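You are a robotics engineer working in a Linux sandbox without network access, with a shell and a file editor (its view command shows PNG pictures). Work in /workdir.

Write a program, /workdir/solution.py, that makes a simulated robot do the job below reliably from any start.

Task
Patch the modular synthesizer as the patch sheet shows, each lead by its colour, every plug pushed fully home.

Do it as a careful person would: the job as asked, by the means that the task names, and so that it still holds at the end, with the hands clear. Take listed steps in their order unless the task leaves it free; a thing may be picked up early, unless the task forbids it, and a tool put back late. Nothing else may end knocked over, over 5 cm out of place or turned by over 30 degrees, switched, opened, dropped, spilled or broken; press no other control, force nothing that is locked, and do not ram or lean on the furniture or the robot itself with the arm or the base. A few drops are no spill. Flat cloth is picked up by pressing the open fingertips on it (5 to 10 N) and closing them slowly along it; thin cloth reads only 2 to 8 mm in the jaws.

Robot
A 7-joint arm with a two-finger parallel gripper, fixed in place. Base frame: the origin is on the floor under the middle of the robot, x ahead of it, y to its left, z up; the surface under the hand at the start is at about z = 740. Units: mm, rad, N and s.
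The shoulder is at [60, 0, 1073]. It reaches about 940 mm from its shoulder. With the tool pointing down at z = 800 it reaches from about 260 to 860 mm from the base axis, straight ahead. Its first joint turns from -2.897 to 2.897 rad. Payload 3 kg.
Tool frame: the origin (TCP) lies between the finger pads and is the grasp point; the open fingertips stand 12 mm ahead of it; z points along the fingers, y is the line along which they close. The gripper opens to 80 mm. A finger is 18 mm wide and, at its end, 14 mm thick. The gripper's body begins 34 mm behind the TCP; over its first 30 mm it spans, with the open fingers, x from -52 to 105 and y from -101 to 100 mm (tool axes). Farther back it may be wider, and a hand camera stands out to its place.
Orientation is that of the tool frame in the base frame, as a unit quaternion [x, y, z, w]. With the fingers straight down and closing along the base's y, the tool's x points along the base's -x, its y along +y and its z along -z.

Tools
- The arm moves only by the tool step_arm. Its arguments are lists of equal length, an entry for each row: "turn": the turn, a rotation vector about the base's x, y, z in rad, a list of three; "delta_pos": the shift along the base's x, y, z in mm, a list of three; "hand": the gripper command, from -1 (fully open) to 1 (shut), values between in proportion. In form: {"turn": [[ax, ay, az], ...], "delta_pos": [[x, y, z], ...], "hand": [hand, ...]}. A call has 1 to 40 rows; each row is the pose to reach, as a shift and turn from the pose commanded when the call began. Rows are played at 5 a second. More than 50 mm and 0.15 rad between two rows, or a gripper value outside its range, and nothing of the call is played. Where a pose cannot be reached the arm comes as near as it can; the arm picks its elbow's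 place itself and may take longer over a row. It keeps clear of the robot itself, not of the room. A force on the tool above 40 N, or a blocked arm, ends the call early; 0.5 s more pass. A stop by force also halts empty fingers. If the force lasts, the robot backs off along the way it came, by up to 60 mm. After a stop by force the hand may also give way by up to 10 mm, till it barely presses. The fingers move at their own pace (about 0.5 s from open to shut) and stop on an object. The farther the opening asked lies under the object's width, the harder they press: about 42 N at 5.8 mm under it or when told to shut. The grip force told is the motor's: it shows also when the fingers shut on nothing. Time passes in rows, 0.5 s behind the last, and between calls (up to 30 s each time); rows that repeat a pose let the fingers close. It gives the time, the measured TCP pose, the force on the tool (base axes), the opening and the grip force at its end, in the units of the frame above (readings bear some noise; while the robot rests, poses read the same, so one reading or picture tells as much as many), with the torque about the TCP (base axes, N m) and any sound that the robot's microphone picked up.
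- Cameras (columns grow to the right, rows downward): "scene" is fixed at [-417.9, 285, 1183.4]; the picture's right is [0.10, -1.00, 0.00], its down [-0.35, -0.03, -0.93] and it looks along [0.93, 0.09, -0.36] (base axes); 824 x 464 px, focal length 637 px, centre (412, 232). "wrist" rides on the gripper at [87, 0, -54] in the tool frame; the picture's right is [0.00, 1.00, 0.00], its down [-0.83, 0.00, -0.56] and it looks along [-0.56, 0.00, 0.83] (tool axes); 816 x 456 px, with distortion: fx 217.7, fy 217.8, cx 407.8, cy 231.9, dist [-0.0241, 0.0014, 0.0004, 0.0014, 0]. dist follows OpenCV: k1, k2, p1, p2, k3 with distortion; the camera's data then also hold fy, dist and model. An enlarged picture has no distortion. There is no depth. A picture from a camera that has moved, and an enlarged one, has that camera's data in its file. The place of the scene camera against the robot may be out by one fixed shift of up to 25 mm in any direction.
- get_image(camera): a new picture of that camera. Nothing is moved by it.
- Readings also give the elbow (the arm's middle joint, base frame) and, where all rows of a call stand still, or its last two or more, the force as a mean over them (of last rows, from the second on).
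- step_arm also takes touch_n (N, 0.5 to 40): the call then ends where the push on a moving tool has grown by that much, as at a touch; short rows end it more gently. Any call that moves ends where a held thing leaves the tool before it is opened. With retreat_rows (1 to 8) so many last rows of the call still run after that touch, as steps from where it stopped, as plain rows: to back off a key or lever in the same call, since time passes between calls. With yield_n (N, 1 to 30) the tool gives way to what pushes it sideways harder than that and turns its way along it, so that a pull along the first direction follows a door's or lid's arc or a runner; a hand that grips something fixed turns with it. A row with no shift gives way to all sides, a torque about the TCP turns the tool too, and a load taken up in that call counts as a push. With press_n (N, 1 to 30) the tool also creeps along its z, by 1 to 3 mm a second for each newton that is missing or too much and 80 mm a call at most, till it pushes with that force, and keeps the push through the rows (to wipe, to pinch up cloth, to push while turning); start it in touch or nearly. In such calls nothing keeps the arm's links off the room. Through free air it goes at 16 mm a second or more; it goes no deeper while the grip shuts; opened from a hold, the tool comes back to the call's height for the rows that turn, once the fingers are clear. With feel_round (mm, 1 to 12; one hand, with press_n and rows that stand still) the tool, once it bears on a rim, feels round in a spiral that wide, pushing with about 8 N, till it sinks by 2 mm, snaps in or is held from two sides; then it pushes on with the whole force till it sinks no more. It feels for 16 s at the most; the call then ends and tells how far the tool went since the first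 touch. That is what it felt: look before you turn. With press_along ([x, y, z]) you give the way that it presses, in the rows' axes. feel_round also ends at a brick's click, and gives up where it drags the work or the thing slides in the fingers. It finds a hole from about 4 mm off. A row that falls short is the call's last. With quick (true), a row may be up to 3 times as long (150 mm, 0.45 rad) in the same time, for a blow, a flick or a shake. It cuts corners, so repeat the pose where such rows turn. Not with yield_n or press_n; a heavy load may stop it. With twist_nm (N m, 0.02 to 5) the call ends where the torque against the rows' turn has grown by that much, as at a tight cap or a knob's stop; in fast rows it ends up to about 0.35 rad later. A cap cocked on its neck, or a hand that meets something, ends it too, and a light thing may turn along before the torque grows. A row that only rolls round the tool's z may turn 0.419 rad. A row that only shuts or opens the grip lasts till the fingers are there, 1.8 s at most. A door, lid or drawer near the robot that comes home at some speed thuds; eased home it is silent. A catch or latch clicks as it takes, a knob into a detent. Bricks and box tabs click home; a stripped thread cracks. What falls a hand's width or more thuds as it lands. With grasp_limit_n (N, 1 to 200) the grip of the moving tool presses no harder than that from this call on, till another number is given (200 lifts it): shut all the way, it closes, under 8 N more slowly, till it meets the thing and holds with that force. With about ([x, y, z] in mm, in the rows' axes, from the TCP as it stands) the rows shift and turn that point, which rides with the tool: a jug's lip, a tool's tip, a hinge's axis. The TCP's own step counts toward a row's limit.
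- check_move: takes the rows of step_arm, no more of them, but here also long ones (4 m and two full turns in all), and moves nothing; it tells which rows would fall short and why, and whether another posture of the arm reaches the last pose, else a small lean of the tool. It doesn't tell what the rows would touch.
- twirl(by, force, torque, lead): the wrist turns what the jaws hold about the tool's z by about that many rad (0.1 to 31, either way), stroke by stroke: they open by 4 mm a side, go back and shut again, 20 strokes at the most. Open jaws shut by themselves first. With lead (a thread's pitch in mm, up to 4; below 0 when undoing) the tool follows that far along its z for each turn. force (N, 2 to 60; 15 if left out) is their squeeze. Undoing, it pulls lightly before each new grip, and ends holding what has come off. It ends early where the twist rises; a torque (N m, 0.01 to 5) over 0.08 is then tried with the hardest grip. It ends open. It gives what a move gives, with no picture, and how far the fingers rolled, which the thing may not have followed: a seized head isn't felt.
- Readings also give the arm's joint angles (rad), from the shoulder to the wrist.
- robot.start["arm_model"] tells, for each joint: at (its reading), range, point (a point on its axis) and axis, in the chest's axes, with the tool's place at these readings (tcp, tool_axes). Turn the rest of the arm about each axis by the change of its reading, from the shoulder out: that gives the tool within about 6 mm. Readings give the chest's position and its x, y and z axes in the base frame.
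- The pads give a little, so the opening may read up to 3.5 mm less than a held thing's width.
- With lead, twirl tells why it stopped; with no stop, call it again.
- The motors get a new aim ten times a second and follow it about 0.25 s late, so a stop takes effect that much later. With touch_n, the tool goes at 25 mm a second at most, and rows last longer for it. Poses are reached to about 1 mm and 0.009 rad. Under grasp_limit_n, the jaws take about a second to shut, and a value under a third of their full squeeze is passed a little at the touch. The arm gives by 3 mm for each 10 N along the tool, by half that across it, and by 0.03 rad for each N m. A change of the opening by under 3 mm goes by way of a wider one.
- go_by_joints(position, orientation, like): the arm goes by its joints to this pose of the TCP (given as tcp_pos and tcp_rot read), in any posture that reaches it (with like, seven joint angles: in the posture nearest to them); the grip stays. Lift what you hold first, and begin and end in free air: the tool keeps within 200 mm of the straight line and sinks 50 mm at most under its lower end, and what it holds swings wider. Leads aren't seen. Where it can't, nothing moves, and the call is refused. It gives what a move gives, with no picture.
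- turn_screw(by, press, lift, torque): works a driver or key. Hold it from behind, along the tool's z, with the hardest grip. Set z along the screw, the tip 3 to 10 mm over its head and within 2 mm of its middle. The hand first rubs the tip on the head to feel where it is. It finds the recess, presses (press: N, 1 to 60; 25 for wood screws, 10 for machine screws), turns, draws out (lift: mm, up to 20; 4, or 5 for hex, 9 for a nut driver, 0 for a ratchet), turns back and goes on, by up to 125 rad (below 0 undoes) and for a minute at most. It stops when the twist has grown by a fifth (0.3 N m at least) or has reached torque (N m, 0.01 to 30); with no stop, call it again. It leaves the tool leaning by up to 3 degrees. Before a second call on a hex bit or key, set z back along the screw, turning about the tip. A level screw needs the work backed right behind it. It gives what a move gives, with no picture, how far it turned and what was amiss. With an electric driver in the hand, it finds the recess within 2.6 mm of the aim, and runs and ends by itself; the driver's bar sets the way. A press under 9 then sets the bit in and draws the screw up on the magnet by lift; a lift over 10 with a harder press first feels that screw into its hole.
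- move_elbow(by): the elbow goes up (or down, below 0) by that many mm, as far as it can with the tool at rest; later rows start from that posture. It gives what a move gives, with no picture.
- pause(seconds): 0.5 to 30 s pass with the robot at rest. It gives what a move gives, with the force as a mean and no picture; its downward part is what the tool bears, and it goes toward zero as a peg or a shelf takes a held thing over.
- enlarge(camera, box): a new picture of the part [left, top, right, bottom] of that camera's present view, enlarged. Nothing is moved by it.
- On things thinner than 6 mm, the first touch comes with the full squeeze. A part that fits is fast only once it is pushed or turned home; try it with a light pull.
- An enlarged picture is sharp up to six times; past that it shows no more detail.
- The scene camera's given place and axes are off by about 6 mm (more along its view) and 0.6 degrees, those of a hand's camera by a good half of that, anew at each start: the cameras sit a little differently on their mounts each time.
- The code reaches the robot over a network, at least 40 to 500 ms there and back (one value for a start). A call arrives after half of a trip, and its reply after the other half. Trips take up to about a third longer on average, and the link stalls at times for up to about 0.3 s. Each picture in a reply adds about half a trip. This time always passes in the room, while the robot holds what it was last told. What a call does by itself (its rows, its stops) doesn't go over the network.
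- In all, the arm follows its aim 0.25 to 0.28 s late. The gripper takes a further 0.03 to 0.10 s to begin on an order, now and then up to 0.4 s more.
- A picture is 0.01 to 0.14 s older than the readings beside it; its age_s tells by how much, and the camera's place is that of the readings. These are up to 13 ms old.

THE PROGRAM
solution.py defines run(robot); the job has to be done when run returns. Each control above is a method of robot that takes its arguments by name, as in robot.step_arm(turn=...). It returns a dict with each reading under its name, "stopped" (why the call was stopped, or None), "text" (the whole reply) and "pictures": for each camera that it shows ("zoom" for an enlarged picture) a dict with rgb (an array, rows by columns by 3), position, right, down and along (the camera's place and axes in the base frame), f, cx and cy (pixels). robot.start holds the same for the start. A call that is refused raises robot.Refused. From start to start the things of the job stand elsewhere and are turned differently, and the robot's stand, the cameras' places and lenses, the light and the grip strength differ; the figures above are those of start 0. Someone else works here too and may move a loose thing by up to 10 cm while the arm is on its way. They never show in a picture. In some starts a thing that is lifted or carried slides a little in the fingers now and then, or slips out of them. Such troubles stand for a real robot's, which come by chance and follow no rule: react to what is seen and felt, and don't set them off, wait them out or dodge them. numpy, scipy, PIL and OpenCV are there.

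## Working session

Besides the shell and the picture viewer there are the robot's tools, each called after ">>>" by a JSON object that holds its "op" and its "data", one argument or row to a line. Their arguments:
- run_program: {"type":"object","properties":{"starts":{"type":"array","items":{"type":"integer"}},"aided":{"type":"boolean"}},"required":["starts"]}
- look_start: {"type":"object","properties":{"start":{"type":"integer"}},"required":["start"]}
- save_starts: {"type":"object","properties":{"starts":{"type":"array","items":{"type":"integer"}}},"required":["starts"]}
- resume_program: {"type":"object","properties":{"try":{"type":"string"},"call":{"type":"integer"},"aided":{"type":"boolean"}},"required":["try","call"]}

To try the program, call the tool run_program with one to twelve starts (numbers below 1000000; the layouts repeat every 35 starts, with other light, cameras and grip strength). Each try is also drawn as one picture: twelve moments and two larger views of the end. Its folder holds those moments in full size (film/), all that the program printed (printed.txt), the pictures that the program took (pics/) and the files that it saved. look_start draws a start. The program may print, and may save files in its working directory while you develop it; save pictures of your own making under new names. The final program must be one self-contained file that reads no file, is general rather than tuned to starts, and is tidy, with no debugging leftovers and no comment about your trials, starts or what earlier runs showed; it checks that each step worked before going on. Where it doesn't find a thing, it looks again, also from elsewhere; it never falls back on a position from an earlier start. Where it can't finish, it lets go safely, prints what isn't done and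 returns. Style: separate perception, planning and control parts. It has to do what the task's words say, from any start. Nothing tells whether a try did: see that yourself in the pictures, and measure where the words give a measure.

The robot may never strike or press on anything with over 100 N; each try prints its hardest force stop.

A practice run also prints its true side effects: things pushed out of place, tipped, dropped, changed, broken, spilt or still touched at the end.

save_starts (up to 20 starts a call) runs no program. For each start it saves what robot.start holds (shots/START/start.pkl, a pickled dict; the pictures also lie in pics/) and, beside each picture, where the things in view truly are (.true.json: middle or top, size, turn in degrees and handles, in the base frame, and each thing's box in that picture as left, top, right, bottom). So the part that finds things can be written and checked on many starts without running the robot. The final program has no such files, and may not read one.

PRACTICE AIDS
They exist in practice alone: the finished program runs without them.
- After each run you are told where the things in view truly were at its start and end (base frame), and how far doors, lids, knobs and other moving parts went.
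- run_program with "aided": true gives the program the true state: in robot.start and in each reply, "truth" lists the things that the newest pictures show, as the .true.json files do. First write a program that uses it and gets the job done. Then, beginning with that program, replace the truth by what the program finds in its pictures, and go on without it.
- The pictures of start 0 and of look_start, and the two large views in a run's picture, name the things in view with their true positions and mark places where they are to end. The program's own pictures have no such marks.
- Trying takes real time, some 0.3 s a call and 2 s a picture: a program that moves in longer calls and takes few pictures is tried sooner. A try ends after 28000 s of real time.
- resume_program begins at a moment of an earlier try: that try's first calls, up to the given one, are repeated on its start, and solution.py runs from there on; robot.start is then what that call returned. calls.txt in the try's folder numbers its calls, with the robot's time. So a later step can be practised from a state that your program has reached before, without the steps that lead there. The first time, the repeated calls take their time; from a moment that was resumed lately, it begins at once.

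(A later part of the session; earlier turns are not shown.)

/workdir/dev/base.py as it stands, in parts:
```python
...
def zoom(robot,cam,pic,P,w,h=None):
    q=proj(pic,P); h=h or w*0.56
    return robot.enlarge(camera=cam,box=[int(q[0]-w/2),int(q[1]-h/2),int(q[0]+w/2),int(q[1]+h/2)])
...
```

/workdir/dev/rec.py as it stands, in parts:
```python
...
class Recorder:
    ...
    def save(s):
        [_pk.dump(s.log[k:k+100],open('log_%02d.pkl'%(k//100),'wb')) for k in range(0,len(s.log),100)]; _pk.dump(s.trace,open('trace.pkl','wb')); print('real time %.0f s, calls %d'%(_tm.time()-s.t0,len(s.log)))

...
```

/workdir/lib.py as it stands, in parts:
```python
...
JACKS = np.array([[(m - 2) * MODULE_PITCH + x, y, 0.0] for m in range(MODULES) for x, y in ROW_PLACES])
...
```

>>> {"op": "run_program", "data": {
  "starts": [322,323,324,325,326,327,328,329,330,331,332,333]
}}

```text
start 322: the program ran to its end; ended at 1182 s after 473 calls; force stops 2, the hardest at 40 N; side effects: none; picture: runs/065_start322/film.png
truly, at the start (base frame, mm): blue patch lead middle [273.0, 430.0, 742.0]; blue patch plug middle [193.0, 350.0, 745.0], turned -33.0 degrees; blue patch plug middle [232.0, 324.0, 745.0], turned -33.0 degrees; red patch lead middle [445.0, 500.0, 742.0]; red patch plug middle [351.0, 438.0, 745.0], turned -45.0 degrees; red patch plug middle [383.0, 405.0, 745.0], turned -45.0 degrees; green patch lead middle [410.0, 231.0, 742.0]; green patch plug middle [294.0, 386.0, 746.0], turned -152.0 degrees; green patch plug middle [526.0, 76.0, 745.0], turned -146.0 degrees; orange patch lead middle [797.0, 178.0, 742.0]; orange patch plug middle [705.0, 108.0, 745.0], turned -30.0 degrees; orange patch plug middle [745.0, 85.0, 745.0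], turned -30.0 degrees; purple patch lead middle [813.0, -90.0, 742.0]; purple patch plug middle [701.0, -83.0, 745.0], turned -85.0 degrees; purple patch plug middle [705.0, -129.0, 745.0], turned -85.0 degrees
truly, at the end (base frame, mm): blue patch lead middle [511.0, 394.0, 827.0]; blue patch plug middle [456.0, 373.0, 803.0], turned 42.0 degrees; blue patch plug middle [497.0, 321.0, 803.0], turned 119.0 degrees; red patch lead middle [471.0, 236.0, 810.0]; red patch plug middle [453.0, 287.0, 803.0], turned 171.0 degrees; red patch plug middle [537.0, 269.0, 803.0], turned -150.0 degrees; green patch lead middle [476.0, 259.0, 822.0]; green patch plug middle [455.0, 329.0, 803.0], turned -104.0 degrees; green patch plug middle [578.0, 218.0, 803.0], turned 105.0 degrees; orange patch lead middle [530.0, 189.0, 819.0]; orange patch plug middle [493.0, 235.0, 803.0], turned -169.0 degrees; orange patch plug middle [619.0, 166.0, 803.0], turned 122.0 degrees; purple patch lead middle [622.0, 190.0, 843.0]; purple patch plug middle [618.0, 122.0, 803.0], turned -107.0 degrees; purple patch plug middle [534.0, 183.0, 803.0], turned -97.0 degrees; modular synthesizer middle [539.0, 249.0, 768.0], turned -52.0 degrees
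The orange lead: the plug is not as it was seen.
The patch is done.

start 323: the program ran to its end; ended at 1175 s after 469 calls; force stops 0; side effects: none; picture: runs/065_start323/film.png
truly, at the start (base frame, mm): blue patch lead middle [395.0, 511.0, 742.0]; blue patch plug middle [315.0, 430.0, 745.0], turned -33.0 degrees; blue patch plug middle [354.0, 405.0, 745.0], turned -33.0 degrees; red patch lead middle [360.0, 338.0, 742.0]; red patch plug middle [250.0, 312.0, 745.0], turned -65.0 degrees; red patch plug middle [269.0, 270.0, 745.0], turned -65.0 degrees; green patch lead middle [496.0, -17.0, 742.0]; green patch plug middle [364.0, 125.0, 745.0], turned -140.0 degrees; green patch plug middle [629.0, -158.0, 745.0], turned -140.0 degrees; orange patch lead middle [741.0, 25.0, 742.0]; orange patch plug middle [663.0, -57.0, 745.0], turned -55.0 degrees; purple patch lead middle [798.0, -36.0, 742.0]; purple patch plug middle [725.0, -123.0, 745.0], turned -28.0 degrees; purple patch plug middle [766.0, -145.0, 745.0], turned -28.0 degrees; address label middle [214.0, 494.0, 815.0], turned -45.0 degrees; label feeder middle [232.0, 512.0, 777.0], turned -45.0 degrees
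truly, at the end (base frame, mm): blue patch lead middle [487.0, 269.0, 810.0]; blue patch plug middle [461.0, 223.0, 803.0], turned -28.0 degrees; blue patch plug middle [413.0, 267.0, 803.0], turned -142.0 degrees; red patch lead middle [481.0, 235.0, 835.0]; red patch plug middle [423.0, 181.0, 803.0], turned 46.0 degrees; red patch plug middle [509.0, 178.0, 803.0], turned 149.0 degrees; green patch lead middle [439.0, 170.0, 828.0]; green patch plug middle [557.0, 133.0, 803.0], turned -14.0 degrees; green patch plug middle [418.0, 224.0, 803.0], turned -6.0 degrees; orange patch lead middle [513.0, 97.0, 825.0]; orange patch plug middle [471.0, 137.0, 803.0], turned 164.0 degrees; orange patch plug middle [606.0, 88.0, 803.0], turned 79.0 degrees; purple patch lead middle [598.0, 118.0, 842.0]; purple patch plug middle [612.0, 44.0, 803.0], turned -53.0 degrees; purple patch plug middle [520.0, 92.0, 803.0], turned -88.0 degrees; modular synthesizer middle [513.0, 157.0, 768.0], turned -43.0 degrees
The patch is done.

start 324: the program ran to its end; ended at 1020 s after 421 calls; force stops 0; side effects: none; picture: runs/065_start324/film.png
truly, at the start (base frame, mm): blue patch lead middle [315.0, 739.0, 744.0]; blue patch plug middle [232.0, 662.0, 745.0], turned -29.0 degrees; blue patch plug middle [272.0, 640.0, 745.0], turned -29.0 degrees; red patch lead middle [266.0, 624.0, 742.0]; red patch plug middle [191.0, 539.0, 745.0], turned -30.0 degrees; red patch plug middle [231.0, 517.0, 745.0], turned -30.0 degrees; green patch lead middle [284.0, 316.0, 742.0]; green patch plug middle [144.0, 451.0, 745.0], turned -137.0 degrees; green patch plug middle [424.0, 182.0, 745.0], turned -137.0 degrees; orange patch lead middle [721.0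, 311.0, 754.0]; orange patch plug middle [655.0, 243.0, 745.0], turned -6.0 degrees; orange patch plug middle [701.0, 239.0, 745.0], turned -6.0 degrees; purple patch lead middle [750.0, 240.0, 742.0]; purple patch plug middle [686.0, 143.0, 745.0], turned -10.0 degrees; purple patch plug middle [731.0, 135.0, 745.0], turned -10.0 degrees; modular synthesizer middle [451.0, 387.0, 768.0], turned -60.0 degrees
truly, at the end (base frame, mm): blue patch lead middle [451.0, 535.0, 834.0]; blue patch plug middle [420.0, 466.0, 803.0], turned -78.0 degrees; blue patch plug middle [387.0, 523.0, 803.0], turned 33.0 degrees; red patch lead middle [439.0, 477.0, 850.0]; red patch plug middle [371.0, 437.0, 803.0], turned 39.0 degrees; red patch plug middle [452.0, 408.0, 803.0], turned 131.0 degrees; green patch lead middle [428.0, 455.0, 855.0]; green patch plug middle [485.0, 351.0, 803.0], turned 61.0 degrees; green patch plug middle [380.0, 479.0, 803.0], turned 175.0 degrees; orange patch lead middle [436.0, 348.0, 817.0]; orange patch plug middle [518.0, 294.0, 803.0], turned -120.0 degrees; orange patch plug middle [404.0, 380.0, 803.0], turned 56.0 degrees; purple patch lead middle [514.0, 327.0, 851.0]; purple patch plug middle [511.0, 250.0, 803.0], turned -51.0 degrees; purple patch plug middle [436.0, 323.0, 803.0], turned 20.0 degrees; modular synthesizer middle [451.0, 387.0, 768.0], turned -60.0 degrees
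The patch is done.

start 325: the program ran to its end; ended at 1307 s after 501 calls; force stops 2, the hardest at 40 N; side effects: none; picture: runs/065_start325/film.png
truly, at the start (base frame, mm): blue patch lead middle [301.0, 563.0, 742.0]; blue patch plug middle [193.0, 529.0, 745.0], turned -61.0 degrees; blue patch plug middle [215.0, 489.0, 745.0], turned -61.0 degrees; red patch lead middle [402.0, 542.0, 742.0]; red patch plug middle [298.0, 496.0, 745.0], turned -54.0 degrees; red patch plug middle [325.0, 459.0, 745.0], turned -54.0 degrees; green patch lead middle [490.0, 169.0, 742.0]; green patch plug middle [358.0, 311.0, 745.0], turned -140.0 degrees; green patch plug middle [622.0, 28.0, 745.0], turned -140.0 degrees; orange patch lead middle [777.0, 327.0, 767.0]; purple patch lead middle [719.0, 205.0, 742.0]; purple patch plug middle [648.0, 116.0, 745.0], turned -27.0 degrees; purple patch plug middle [690.0, 95.0, 745.0], turned -27.0 degrees; address label middle [249.0, 670.0, 815.0], turned -45.0 degrees; label feeder middle [267.0, 689.0, 777.0], turned -45.0 degrees; red tape gun middle [122.0, 760.0, 769.0], turned 45.0 degrees
truly, at the end (base frame, mm): blue patch lead middle [438.0, 441.0, 832.0]; blue patch plug middle [518.0, 436.0, 803.0], turned 64.0 degrees; blue patch plug middle [476.0, 486.0, 803.0], turned -6.0 degrees; red patch lead middle [489.0, 441.0, 838.0]; red patch plug middle [476.0, 400.0, 803.0], turned 148.0 degrees; red patch plug middle [561.0, 386.0, 803.0], turned 67.0 degrees; green patch lead middle [501.0, 407.0, 845.0]; green patch plug middle [476.0, 442.0, 803.0], turned -103.0 degrees; green patch plug middle [604.0, 336.0, 803.0], turned 34.0 degrees; orange patch lead middle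 [582.0, 285.0, 821.0]; orange patch plug middle [519.0, 350.0, 803.0], turned -112.0 degrees; orange patch plug middle [647.0, 286.0, 803.0], turned 105.0 degrees; purple patch lead middle [631.0, 320.0, 846.0]; purple patch plug middle [562.0, 300.0, 803.0], turned 158.0 degrees; purple patch plug middle [648.0, 242.0, 803.0], turned -78.0 degrees; modular synthesizer middle [563.0, 366.0, 768.0], turned -49.0 degrees
The red lead: the jaws did not get hold of the plug.
The patch is done.

start 326: the program ran to its end; ended at 1068 s after 471 calls; force stops 0; side effects: none; picture: runs/065_start326/film.png
truly, at the start (base frame, mm): blue patch lead middle [188.0, 631.0, 742.0]; blue patch plug middle [99.0, 556.0, 745.0], turned -26.0 degrees; blue patch plug middle [140.0, 535.0, 745.0], turned -26.0 degrees; red patch lead middle [343.0, 526.0, 742.0]; red patch plug middle [230.0, 517.0, 745.0], turned -74.0 degrees; red patch plug middle [242.0, 473.0, 745.0], turned -74.0 degrees; green patch lead middle [304.0, 271.0, 742.0]; green patch plug middle [164.0, 405.0, 745.0], turned -137.0 degrees; green patch plug middle [444.0, 136.0, 745.0], turned -137.0 degrees; orange patch lead middle [666.0, 256.0, 742.0]; orange patch plug middle [604.0, 201.0, 745.0], turned -21.0 degrees; orange patch plug middle [647.0, 185.0, 745.0], turned -21.0 degrees; purple patch lead middle [780.0, 126.0, 742.0]; purple patch plug middle [670.0, 100.0, 745.0], turned -65.0 degrees; purple patch plug middle [689.0, 58.0, 745.0], turned -65.0 degrees; modular synthesizer middle [434.0, 357.0, 768.0], turned -44.0 degrees
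truly, at the end (base frame, mm): blue patch lead middle [362.0, 494.0, 820.0]; blue patch plug middle [369.0, 415.0, 803.0], turned 11.0 degrees; blue patch plug middle [318.0, 457.0, 803.0], turned 35.0 degrees; red patch lead middle [425.0, 410.0, 820.0]; red patch plug middle [333.0, 372.0, 803.0], turned 11.0 degrees; red patch plug middle [419.0, 373.0, 803.0], turned -84.0 degrees; green patch lead middle [354.0, 344.0, 833.0]; green patch plug middle [326.0, 414.0, 803.0], turned -92.0 degrees; green patch plug middle [470.0, 330.0, 803.0], turned 116.0 degrees; orange patch lead middle [482.0, 334.0, 852.0]; orange patch plug middle [383.0, 330.0, 803.0], turned -124.0 degrees; orange patch plug middle [521.0, 288.0, 803.0], turned 116.0 degrees; purple patch lead middle [518.0, 309.0, 865.0]; purple patch plug middle [529.0, 245.0, 803.0], turned -94.0 degrees; purple patch plug middle [434.0, 287.0, 803.0], turned -85.0 degrees; modular synthesizer middle [425.0, 352.0, 768.0], turned -40.0 degrees
The orange lead: the jaws did not get hold of the plug.
The patch is done.

start 327: the program ran to its end; ended at 1016 s after 415 calls; force stops 0; side effects: none; picture: runs/065_start327/film.png
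truly, at the start (base frame, mm): blue patch lead middle [341.0, 655.0, 742.0]; blue patch plug middle [251.0, 586.0, 745.0], turned -41.0 degrees; blue patch plug middle [286.0, 556.0, 745.0], turned -41.0 degrees; red patch lead middle [317.0, 557.0, 743.0]; red patch plug middle [212.0, 519.0, 745.0], turned -58.0 degrees; red patch plug middle [236.0, 480.0, 745.0], turned -59.0 degrees; green patch lead middle [297.0, 264.0, 742.0]; green patch plug middle [184.0, 422.0, 745.0], turned -147.0 degrees; green patch plug middle [410.0, 106.0, 745.0], turned -147.0 degrees; orange patch lead middle [601.0, 128.0, 742.0]; orange patch plug middle [492.0, 106.0, 745.0], turned -71.0 degrees; orange patch plug middle [507.0, 62.0, 745.0], turned -71.0 degrees; purple patch lead middle [740.0, 215.0, 742.0]; purple patch plug middle [670.0, 125.0, 745.0], turned -26.0 degrees; purple patch plug middle [711.0, 105.0, 745.0], turned -26.0 degrees; address label middle [108.0, 670.0, 815.0], turned -45.0 degrees
truly, at the end (base frame, mm): blue patch lead middle [373.0, 436.0, 810.0]; blue patch plug middle [354.0, 493.0, 803.0], turned -144.0 degrees; blue patch plug middle [394.0, 440.0, 803.0], turned -27.0 degrees; red patch lead middle [401.0, 442.0, 832.0]; red patch plug middle [349.0, 406.0, 803.0], turned 43.0 degrees; red patch plug middle [433.0, 387.0, 803.0], turned -179.0 degrees; green patch lead middle [362.0, 399.0, 827.0]; green patch plug middle [352.0, 449.0, 803.0], turned 164.0 degrees; green patch plug middle [473.0, 335.0, 803.0], turned -61.0 degrees; orange patch lead middle [474.0, 358.0, 848.0]; orange patch plug middle [389.0, 354.0, 803.0], turned 136.0 degrees; orange patch plug middle [512.0, 282.0, 803.0], turned -153.0 degrees; purple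 patch lead middle [508.0, 311.0, 848.0]; purple patch plug middle [510.0, 238.0, 803.0], turned -45.0 degrees; purple patch plug middle [428.0, 301.0, 803.0], turned -134.0 degrees; modular synthesizer middle [434.0, 367.0, 768.0], turned -53.0 degrees
The blue lead: the plug is not as it was seen.
The patch is done.

start 328: the program ran to its end; ended at 1005 s after 405 calls; force stops 0; side effects: none; picture: runs/065_start328/film.png
truly, at the start (base frame, mm): blue patch lead middle [413.0, 478.0, 742.0]; blue patch plug middle [306.0, 440.0, 745.0], turned -58.0 degrees; blue patch plug middle [330.0, 401.0, 745.0], turned -58.0 degrees; red patch lead middle [375.0, 407.0, 747.0]; red patch plug middle [297.0, 326.0, 745.0], turned -29.0 degrees; red patch plug middle [337.0, 303.0, 745.0], turned -30.0 degrees; green patch lead middle [390.0, 141.0, 742.0]; green patch plug middle [245.0, 270.0, 745.0], turned -135.0 degrees; green patch plug middle [535.0, 12.0, 745.0], turned -135.0 degrees; orange patch lead middle [696.0, 56.0, 742.0]; orange patch plug middle [623.0, -31.0, 745.0], turned -28.0 degrees; orange patch plug middle [664.0, -52.0, 745.0], turned -28.0 degrees; purple patch lead middle [837.0, 112.0, 742.0]; purple patch plug middle [791.0, 9.0, 745.0], turned -12.0 degrees; purple patch plug middle [836.0, -1.0, 745.0], turned -12.0 degrees; modular synthesizer middle [553.0, 216.0, 768.0], turned -49.0 degrees
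truly, at the end (base frame, mm): blue patch lead middle [462.0, 312.0, 861.0]; blue patch plug middle [508.0, 287.0, 803.0], turned -5.0 degrees; blue patch plug middle [464.0, 336.0, 803.0], turned 30.0 degrees; red patch lead middle [464.0, 232.0, 805.0]; red patch plug middle [465.0, 250.0, 803.0], turned -51.0 degrees; red patch plug middle [551.0, 237.0, 803.0], turned 165.0 degrees; green patch lead middle [480.0, 243.0, 829.0]; green patch plug middle [466.0, 292.0, 803.0], turned -174.0 degrees; green patch plug middle [594.0, 187.0, 803.0], turned 142.0 degrees; orange patch lead middle [593.0, 204.0, 849.0]; orange patch plug middle [509.0, 200.0, 803.0], turned 121.0 degrees; orange patch plug middle [637.0, 137.0, 803.0], turned -148.0 degrees; purple patch lead middle [615.0, 178.0, 845.0]; purple patch plug middle [639.0, 93.0, 803.0], turned -41.0 degrees; purple patch plug middle [552.0, 150.0, 803.0], turned -41.0 degrees; modular synthesizer middle [553.0, 216.0, 768.0], turned -49.0 degrees
The patch is done.

start 329: the program ran to its end; ended at 1457 s after 517 calls; force stops 0; side effects: none; picture: runs/065_start329/film.png
truly, at the start (base frame, mm): blue patch lead middle [266.0, 557.0, 742.0]; blue patch plug middle [179.0, 485.0, 745.0], turned -39.0 degrees; blue patch plug middle [215.0, 456.0, 745.0], turned -38.0 degrees; red patch lead middle [402.0, 522.0, 742.0]; red patch plug middle [293.0, 511.0, 745.0], turned -69.0 degrees; red patch plug middle [295.0, 482.0, 745.0], turned -80.0 degrees; green patch lead middle [453.0, 226.0, 742.0]; green patch plug middle [314.0, 361.0, 745.0], turned -137.0 degrees; green patch plug middle [592.0, 91.0, 745.0], turned -137.0 degrees; orange patch lead middle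 [775.0, 287.0, 742.0]; orange patch plug middle [727.0, 195.0, 745.0], turned -50.0 degrees; purple patch lead middle [823.0, 125.0, 742.0]; purple patch plug middle [710.0, 118.0, 745.0], turned -75.0 degrees; purple patch plug middle [722.0, 74.0, 745.0], turned -75.0 degrees; address label middle [214.0, 706.0, 815.0], turned -45.0 degrees; label feeder middle [232.0, 724.0, 777.0], turned -45.0 degrees
truly, at the end (base frame, mm): blue patch lead middle [375.0, 421.0, 816.0]; blue patch plug middle [381.0, 444.0, 803.0], turned -144.0 degrees; blue patch plug middle [435.0, 407.0, 803.0], turned 121.0 degrees; red patch lead middle [417.0, 409.0, 827.0]; red patch plug middle [404.0, 360.0, 803.0], turned 152.0 degrees; red patch plug middle [490.0, 371.0, 803.0], turned 97.0 degrees; green patch lead middle [452.0, 414.0, 845.0]; green patch plug middle [545.0, 334.0, 803.0], turned -172.0 degrees; green patch plug middle [393.0, 401.0, 803.0], turned 2.0 degrees; orange patch lead middle [519.0, 267.0, 830.0]; orange patch plug middle [459.0, 324.0, 803.0], turned -135.0 degrees; orange patch plug middle [600.0, 298.0, 803.0], turned 136.0 degrees; purple patch lead middle [580.0, 321.0, 833.0]; purple patch plug middle [514.0, 288.0, 803.0], turned 109.0 degrees; purple patch plug middle [613.0, 255.0, 803.0], turned -44.0 degrees; modular synthesizer middle [498.0, 351.0, 768.0], turned -34.0 degrees
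The patch is done.

start 330: the program ran to its end; ended at 1188 s after 512 calls; force stops 0; side effects: none; picture: runs/065_start330/film.png
truly, at the start (base frame, mm): blue patch lead middle [288.0, 422.0, 742.0]; blue patch plug middle [185.0, 386.0, 745.0], turned -66.0 degrees; blue patch plug middle [203.0, 344.0, 745.0], turned -66.0 degrees; red patch lead middle [442.0, 509.0, 742.0]; red patch plug middle [361.0, 441.0, 745.0], turned -51.0 degrees; red patch plug middle [390.0, 405.0, 745.0], turned -51.0 degrees; green patch lead middle [388.0, 174.0, 742.0]; green patch plug middle [260.0, 320.0, 745.0], turned -142.0 degrees; green patch plug middle [515.0, 28.0, 745.0], turned -142.0 degrees; orange patch lead middle [792.0, 191.0, 742.0]; orange patch plug middle [706.0, 114.0, 745.0], turned -30.0 degrees; orange patch plug middle [745.0, 91.0, 745.0], turned -30.0 degrees; purple patch lead middle [769.0, 22.0, 742.0]; purple patch plug middle [672.0, -35.0, 745.0], turned -48.0 degrees; purple patch plug middle [703.0, -69.0, 745.0], turned -48.0 degrees; modular synthesizer middle [534.0, 252.0, 768.0], turned -43.0 degrees
truly, at the end (base frame, mm): blue patch lead middle [407.0, 358.0, 816.0]; blue patch plug middle [481.0, 318.0, 803.0], turned -48.0 degrees; blue patch plug middle [433.0, 363.0, 803.0], turned 55.0 degrees; red patch lead middle [494.0, 323.0, 823.0]; red patch plug middle [443.0, 277.0, 803.0], turned -85.0 degrees; red patch plug middle [530.0, 273.0, 803.0], turned -171.0 degrees; green patch lead middle [473.0, 245.0, 810.0]; green patch plug middle [439.0, 319.0, 803.0], turned -96.0 degrees; green patch plug middle [578.0, 228.0, 803.0], turned 114.0 degrees; orange patch lead middle [541.0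, 174.0, 818.0]; orange patch plug middle [491.0, 232.0, 803.0], turned 144.0 degrees; orange patch plug middle [626.0, 183.0, 803.0], turned 127.0 degrees; purple patch lead middle [609.0, 211.0, 835.0]; purple patch plug middle [540.0, 187.0, 803.0], turned 134.0 degrees; purple patch plug middle [632.0, 139.0, 803.0], turned -35.0 degrees; modular synthesizer middle [534.0, 252.0, 768.0], turned -43.0 degrees
The patch is done.

start 331: the program ran to its end; ended at 1201 s after 425 calls; force stops 0; side effects: none; picture: runs/065_start331/film.png
truly, at the start (base frame, mm): blue patch lead middle [676.0, 175.0, 742.0]; blue patch plug middle [584.0, 238.0, 745.0], turned -118.0 degrees; blue patch plug middle [563.0, 198.0, 745.0], turned -118.0 degrees; red patch lead middle [577.0, 169.0, 744.0]; red patch plug middle [463.0, 193.0, 745.0], turned -71.0 degrees; red patch plug middle [477.0, 149.0, 745.0], turned -71.0 degrees; green patch lead middle [374.0, -39.0, 742.0]; green patch plug middle [392.0, 154.0, 745.0], turned 172.0 degrees; green patch plug middle [356.0, -232.0, 745.0], turned 172.0 degrees; orange patch lead middle [602.0, -296.0, 743.0]; orange patch plug middle [492.0, -321.0, 745.0], turned -65.0 degrees; orange patch plug middle [511.0, -363.0, 745.0], turned -66.0 degrees; purple patch lead middle [593.0, -464.0, 742.0]; purple patch plug middle [491.0, -415.0, 745.0], turned -104.0 degrees; purple patch plug middle [480.0, -459.0, 745.0], turned -104.0 degrees
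truly, at the end (base frame, mm): blue patch lead middle [575.0, 27.0, 834.0]; blue patch plug middle [517.0, 50.0, 803.0], turned 9.0 degrees; blue patch plug middle [520.0, -15.0, 803.0], turned 121.0 degrees; red patch lead middle [546.0, -36.0, 821.0]; red patch plug middle [464.0, -18.0, 803.0], turned 10.0 degrees; red patch plug middle [522.0, -81.0, 803.0], turned 100.0 degrees; green patch lead middle [473.0, -42.0, 850.0]; green patch plug middle [490.0, 15.0, 803.0], turned -123.0 degrees; green patch plug middle [525.0, -147.0, 803.0], turned 70.0 degrees; orange patch lead middle [455.0, -169.0, 807.0]; orange patch plug middle [466.0, -84.0, 803.0], turned 154.0 degrees; orange patch plug middle [528.0, -213.0, 803.0], turned 54.0 degrees; purple patch lead middle [536.0, -179.0, 825.0]; purple patch plug middle [469.0, -150.0, 803.0], turned 136.0 degrees; purple patch plug middle [502.0, -248.0, 803.0], turned -97.0 degrees; modular synthesizer middle [511.0, -99.0, 768.0], turned -87.0 degrees
The patch is done.

start 332: the program ran to its end; ended at 986 s after 432 calls; force stops 0; side effects: none; picture: runs/065_start332/film.png
truly, at the start (base frame, mm): blue patch lead middle [280.0, 640.0, 742.0]; blue patch plug middle [198.0, 561.0, 745.0], turned -32.0 degrees; blue patch plug middle [237.0, 536.0, 745.0], turned -32.0 degrees; red patch lead middle [381.0, 603.0, 742.0]; red patch plug middle [289.0, 536.0, 745.0], turned -42.0 degrees; red patch plug middle [323.0, 505.0, 745.0], turned -42.0 degrees; green patch lead middle [300.0, 300.0, 742.0]; green patch plug middle [152.0, 426.0, 745.0], turned -133.0 degrees; green patch plug middle [447.0, 175.0, 745.0], turned -133.0 degrees; orange patch lead middle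 [738.0, 245.0, 742.0]; orange patch plug middle [660.0, 181.0, 745.0], turned -46.0 degrees; orange patch plug middle [692.0, 148.0, 745.0], turned -46.0 degrees; purple patch lead middle [698.0, 85.0, 742.0]; purple patch plug middle [602.0, 25.0, 745.0], turned -46.0 degrees; purple patch plug middle [634.0, -8.0, 745.0], turned -46.0 degrees; modular synthesizer middle [502.0, 354.0, 768.0], turned -50.0 degrees
truly, at the end (base frame, mm): blue patch lead middle [477.0, 497.0, 821.0]; blue patch plug middle [457.0, 425.0, 803.0], turned -88.0 degrees; blue patch plug middle [415.0, 476.0, 803.0], turned 26.0 degrees; red patch lead middle [418.0, 412.0, 823.0]; red patch plug middle [415.0, 389.0, 803.0], turned 149.0 degrees; red patch plug middle [500.0, 375.0, 803.0], turned 85.0 degrees; green patch lead middle [475.0, 415.0, 843.0]; green patch plug middle [543.0, 324.0, 803.0], turned -2.0 degrees; green patch plug middle [415.0, 432.0, 803.0], turned -173.0 degrees; orange patch lead middle [556.0, 302.0, 829.0]; orange patch plug middle [457.0, 339.0, 803.0], turned -80.0 degrees; orange patch plug middle [585.0, 274.0, 803.0], turned 120.0 degrees; purple patch lead middle [569.0, 313.0, 844.0]; purple patch plug middle [500.0, 288.0, 803.0], turned -131.0 degrees; purple patch plug middle [586.0, 230.0, 803.0], turned -60.0 degrees; modular synthesizer middle [502.0, 354.0, 768.0], turned -50.0 degrees
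The patch is done.

start 333: the program ran to its end; ended at 1128 s after 454 calls; force stops 0; side effects: none; picture: runs/065_start333/film.png
truly, at the start (base frame, mm): blue patch lead middle [262.0, 502.0, 742.0]; blue patch plug middle [167.0, 450.0, 745.0], turned -59.0 degrees; blue patch plug middle [191.0, 411.0, 745.0], turned -59.0 degrees; red patch lead middle [362.0, 448.0, 742.0]; red patch plug middle [249.0, 448.0, 746.0], turned -78.0 degrees; red patch plug middle [258.0, 403.0, 745.0], turned -78.0 degrees; green patch lead middle [400.0, 107.0, 742.0]; green patch plug middle [264.0, 245.0, 745.0], turned -138.0 degrees; green patch plug middle [536.0, -31.0, 745.0], turned -138.0 degrees; orange patch lead middle [794.0, 176.0, 742.0]; orange patch plug middle [687.0, 139.0, 745.0], turned -59.0 degrees; orange patch plug middle [710.0, 100.0, 745.0], turned -59.0 degrees; purple patch lead middle [709.0, 15.0, 742.0]; purple patch plug middle [630.0, -67.0, 745.0], turned -32.0 degrees; purple patch plug middle [669.0, -91.0, 745.0], turned -32.0 degrees; modular synthesizer middle [476.0, 273.0, 768.0], turned -38.0 degrees
truly, at the end (base frame, mm): blue patch lead middle [343.0, 317.0, 806.0]; blue patch plug middle [418.0, 333.0, 803.0], turned 71.0 degrees; blue patch plug middle [366.0, 374.0, 803.0], turned 68.0 degrees; red patch lead middle [466.0, 325.0, 831.0]; red patch plug middle [383.0, 289.0, 803.0], turned 37.0 degrees; red patch plug middle [470.0, 293.0, 803.0], turned 150.0 degrees; green patch lead middle [488.0, 309.0, 853.0]; green patch plug middle [522.0, 252.0, 803.0], turned -74.0 degrees; green patch plug middle [375.0, 331.0, 803.0], turned -3.0 degrees; orange patch lead middle [483.0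, 227.0, 830.0]; orange patch plug middle [435.0, 249.0, 803.0], turned 167.0 degrees; orange patch plug middle [574.0, 212.0, 803.0], turned 119.0 degrees; purple patch lead middle [565.0, 236.0, 868.0]; purple patch plug middle [583.0, 168.0, 803.0], turned -91.0 degrees; purple patch plug middle [487.0, 208.0, 803.0], turned -83.0 degrees; modular synthesizer middle [476.0, 273.0, 768.0], turned -38.0 degrees
The red lead: the plug has slipped from the jaws.
The patch is done.
```

```bash
cd /workdir && md5sum solution.py runs/065_start333/solution.py && python3 - <<'E'
import numpy as np
from lib import JACKS
D={322:((539,249,-52),[456,373,497,321,453,287,537,269,455,329,578,218,493,235,619,166,618,122,534,183]),
323:((513,157,-43),[461,223,413,267,423,181,509,178,557,133,418,224,471,137,606,88,612,44,520,92]),
324:((451,387,-60),[420,466,387,523,371,437,452,408,485,351,380,479,518,294,404,380,511,250,436,323]),
325:((563,366,-49),[518,436,476,486,476,400,561,386,476,442,604,336,519,350,647,286,562,300,648,242]),
326:((425,352,-40),[369,415,318,457,333,372,419,373,326,414,470,330,383,330,521,288,529,245,434,287]),
327:((434,367,-53),[354,493,394,440,349,406,433,387,352,449,473,335,389,354,512,282,510,238,428,301]),
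328:((553,216,-49),[508,287,464,336,465,250,551,237,466,292,594,187,509,200,637,137,639,93,552,150]),
329:((498,351,-34),[381,444,435,407,404,360,490,371,545,334,393,401,459,324,600,298,514,288,613,255]),
330:((534,252,-43),[481,318,433,363,443,277,530,273,439,319,578,228,491,232,626,183,540,187,632,139]),
331:((511,-99,-87),[517,50,520,-15,464,-18,522,-81,490,15,525,-147,466,-84,528,-213,469,-150,502,-248]),
332:((502,354,-50),[457,425,415,476,415,389,500,375,543,324,415,432,457,339,585,274,500,288,586,230]),
333:((476,273,-38),[418,333,366,374,383,289,470,293,522,252,375,331,435,249,574,212,583,168,487,208])}
for s,((x,y,a),p) in D.items():
    a=np.radians(a); R=np.array([[np.cos(a),-np.sin(a)],[np.sin(a),np.cos(a)]])
    q=(np.reshape(p,(-1,2))-[x,y])@R
    d=np.linalg.norm(q[:,None]-JACKS[:,:2],axis=2)
    print(s,np.sort(d.argmin(1).reshape(5,2)).tolist(),round(d.min(1).max(),1))
E
python3 - <<'E'
from PIL import Image
import glob
f=sorted(glob.glob('/workdir/runs/065_start333/pics/*zoom.png'))
sheet=[g for g in f if 24<=int(g.split('/')[-1][:3])<=28]
print(sheet,f[-1])
a=Image.open('/workdir/runs/065_start333/film.png').convert('RGB')
W=Image.new('RGB',(1280,1360)); W.paste(a,(0,0))
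for i,g in enumerate((sheet[0],f[-1])): W.paste(Image.open(g).convert('RGB').rotate(180).resize((640,358)),(640*i,1002))
W.save('/workdir/v/x.png')
E
```

```text
53c0c3dee0fde51deb82b53358aa1a04  solution.py
53c0c3dee0fde51deb82b53358aa1a04  runs/065_start333/solution.py
322 [[0, 3], [5, 6], [1, 9], [8, 12], [11, 13]] 1.3
323 [[0, 3], [5, 6], [1, 9], [8, 12], [11, 13]] 1.3
324 [[0, 3], [5, 6], [1, 9], [8, 12], [11, 13]] 1.5
325 [[0, 3], [5, 6], [1, 9], [8, 12], [11, 13]] 1.8
326 [[0, 3], [5, 6], [1, 9], [8, 12], [11, 13]] 1.1
327 [[0, 3], [5, 6], [1, 9], [8, 12], [11, 13]] 1.0
328 [[0, 3], [5, 6], [1, 9], [8, 12], [11, 13]] 0.7
329 [[0, 3], [5, 6], [1, 9], [8, 12], [11, 13]] 1.4
330 [[0, 3], [5, 6], [1, 9], [8, 12], [11, 13]] 0.8
331 [[0, 3], [5, 6], [1, 9], [8, 12], [11, 13]] 1.9
332 [[0, 3], [5, 6], [1, 9], [8, 12], [11, 13]] 0.9
333 [[0, 3], [5, 6], [1, 9], [8, 12], [11, 13]] 0.9
['/workdir/runs/065_start333/pics/024_zoom.png', '/workdir/runs/065_start333/pics/027_zoom.png'] /workdir/runs/065_start333/pics/503_zoom.png
```

View /workdir/v/x.png

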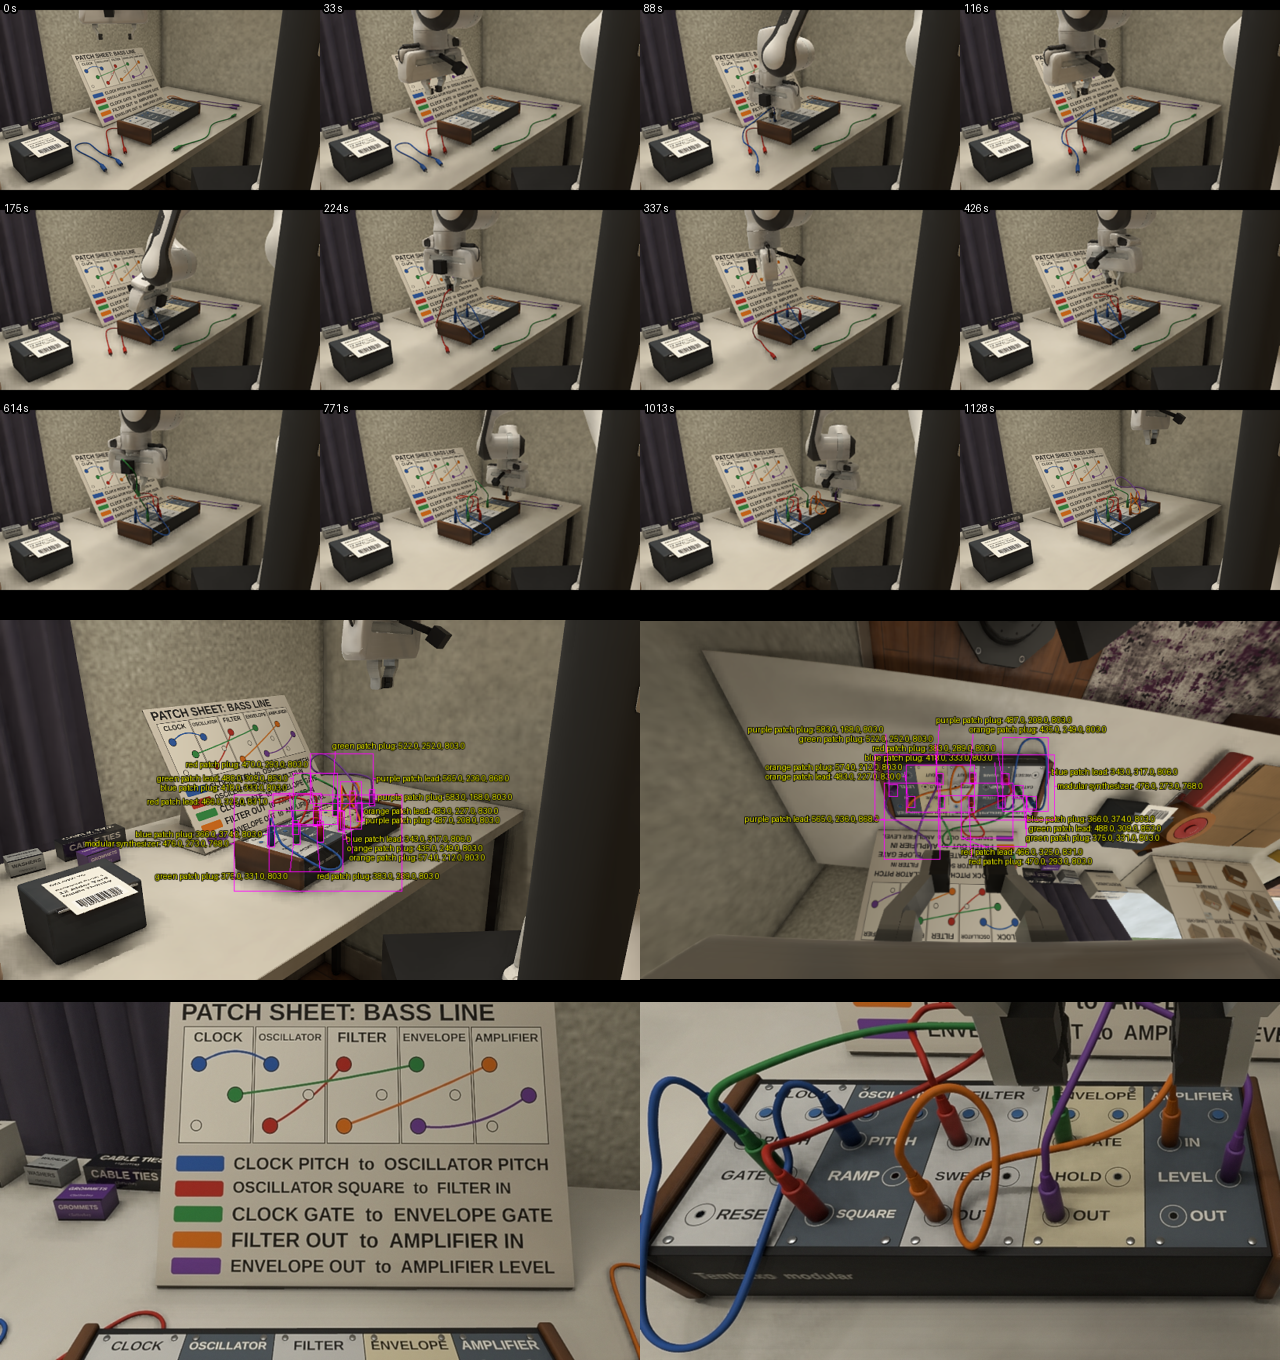

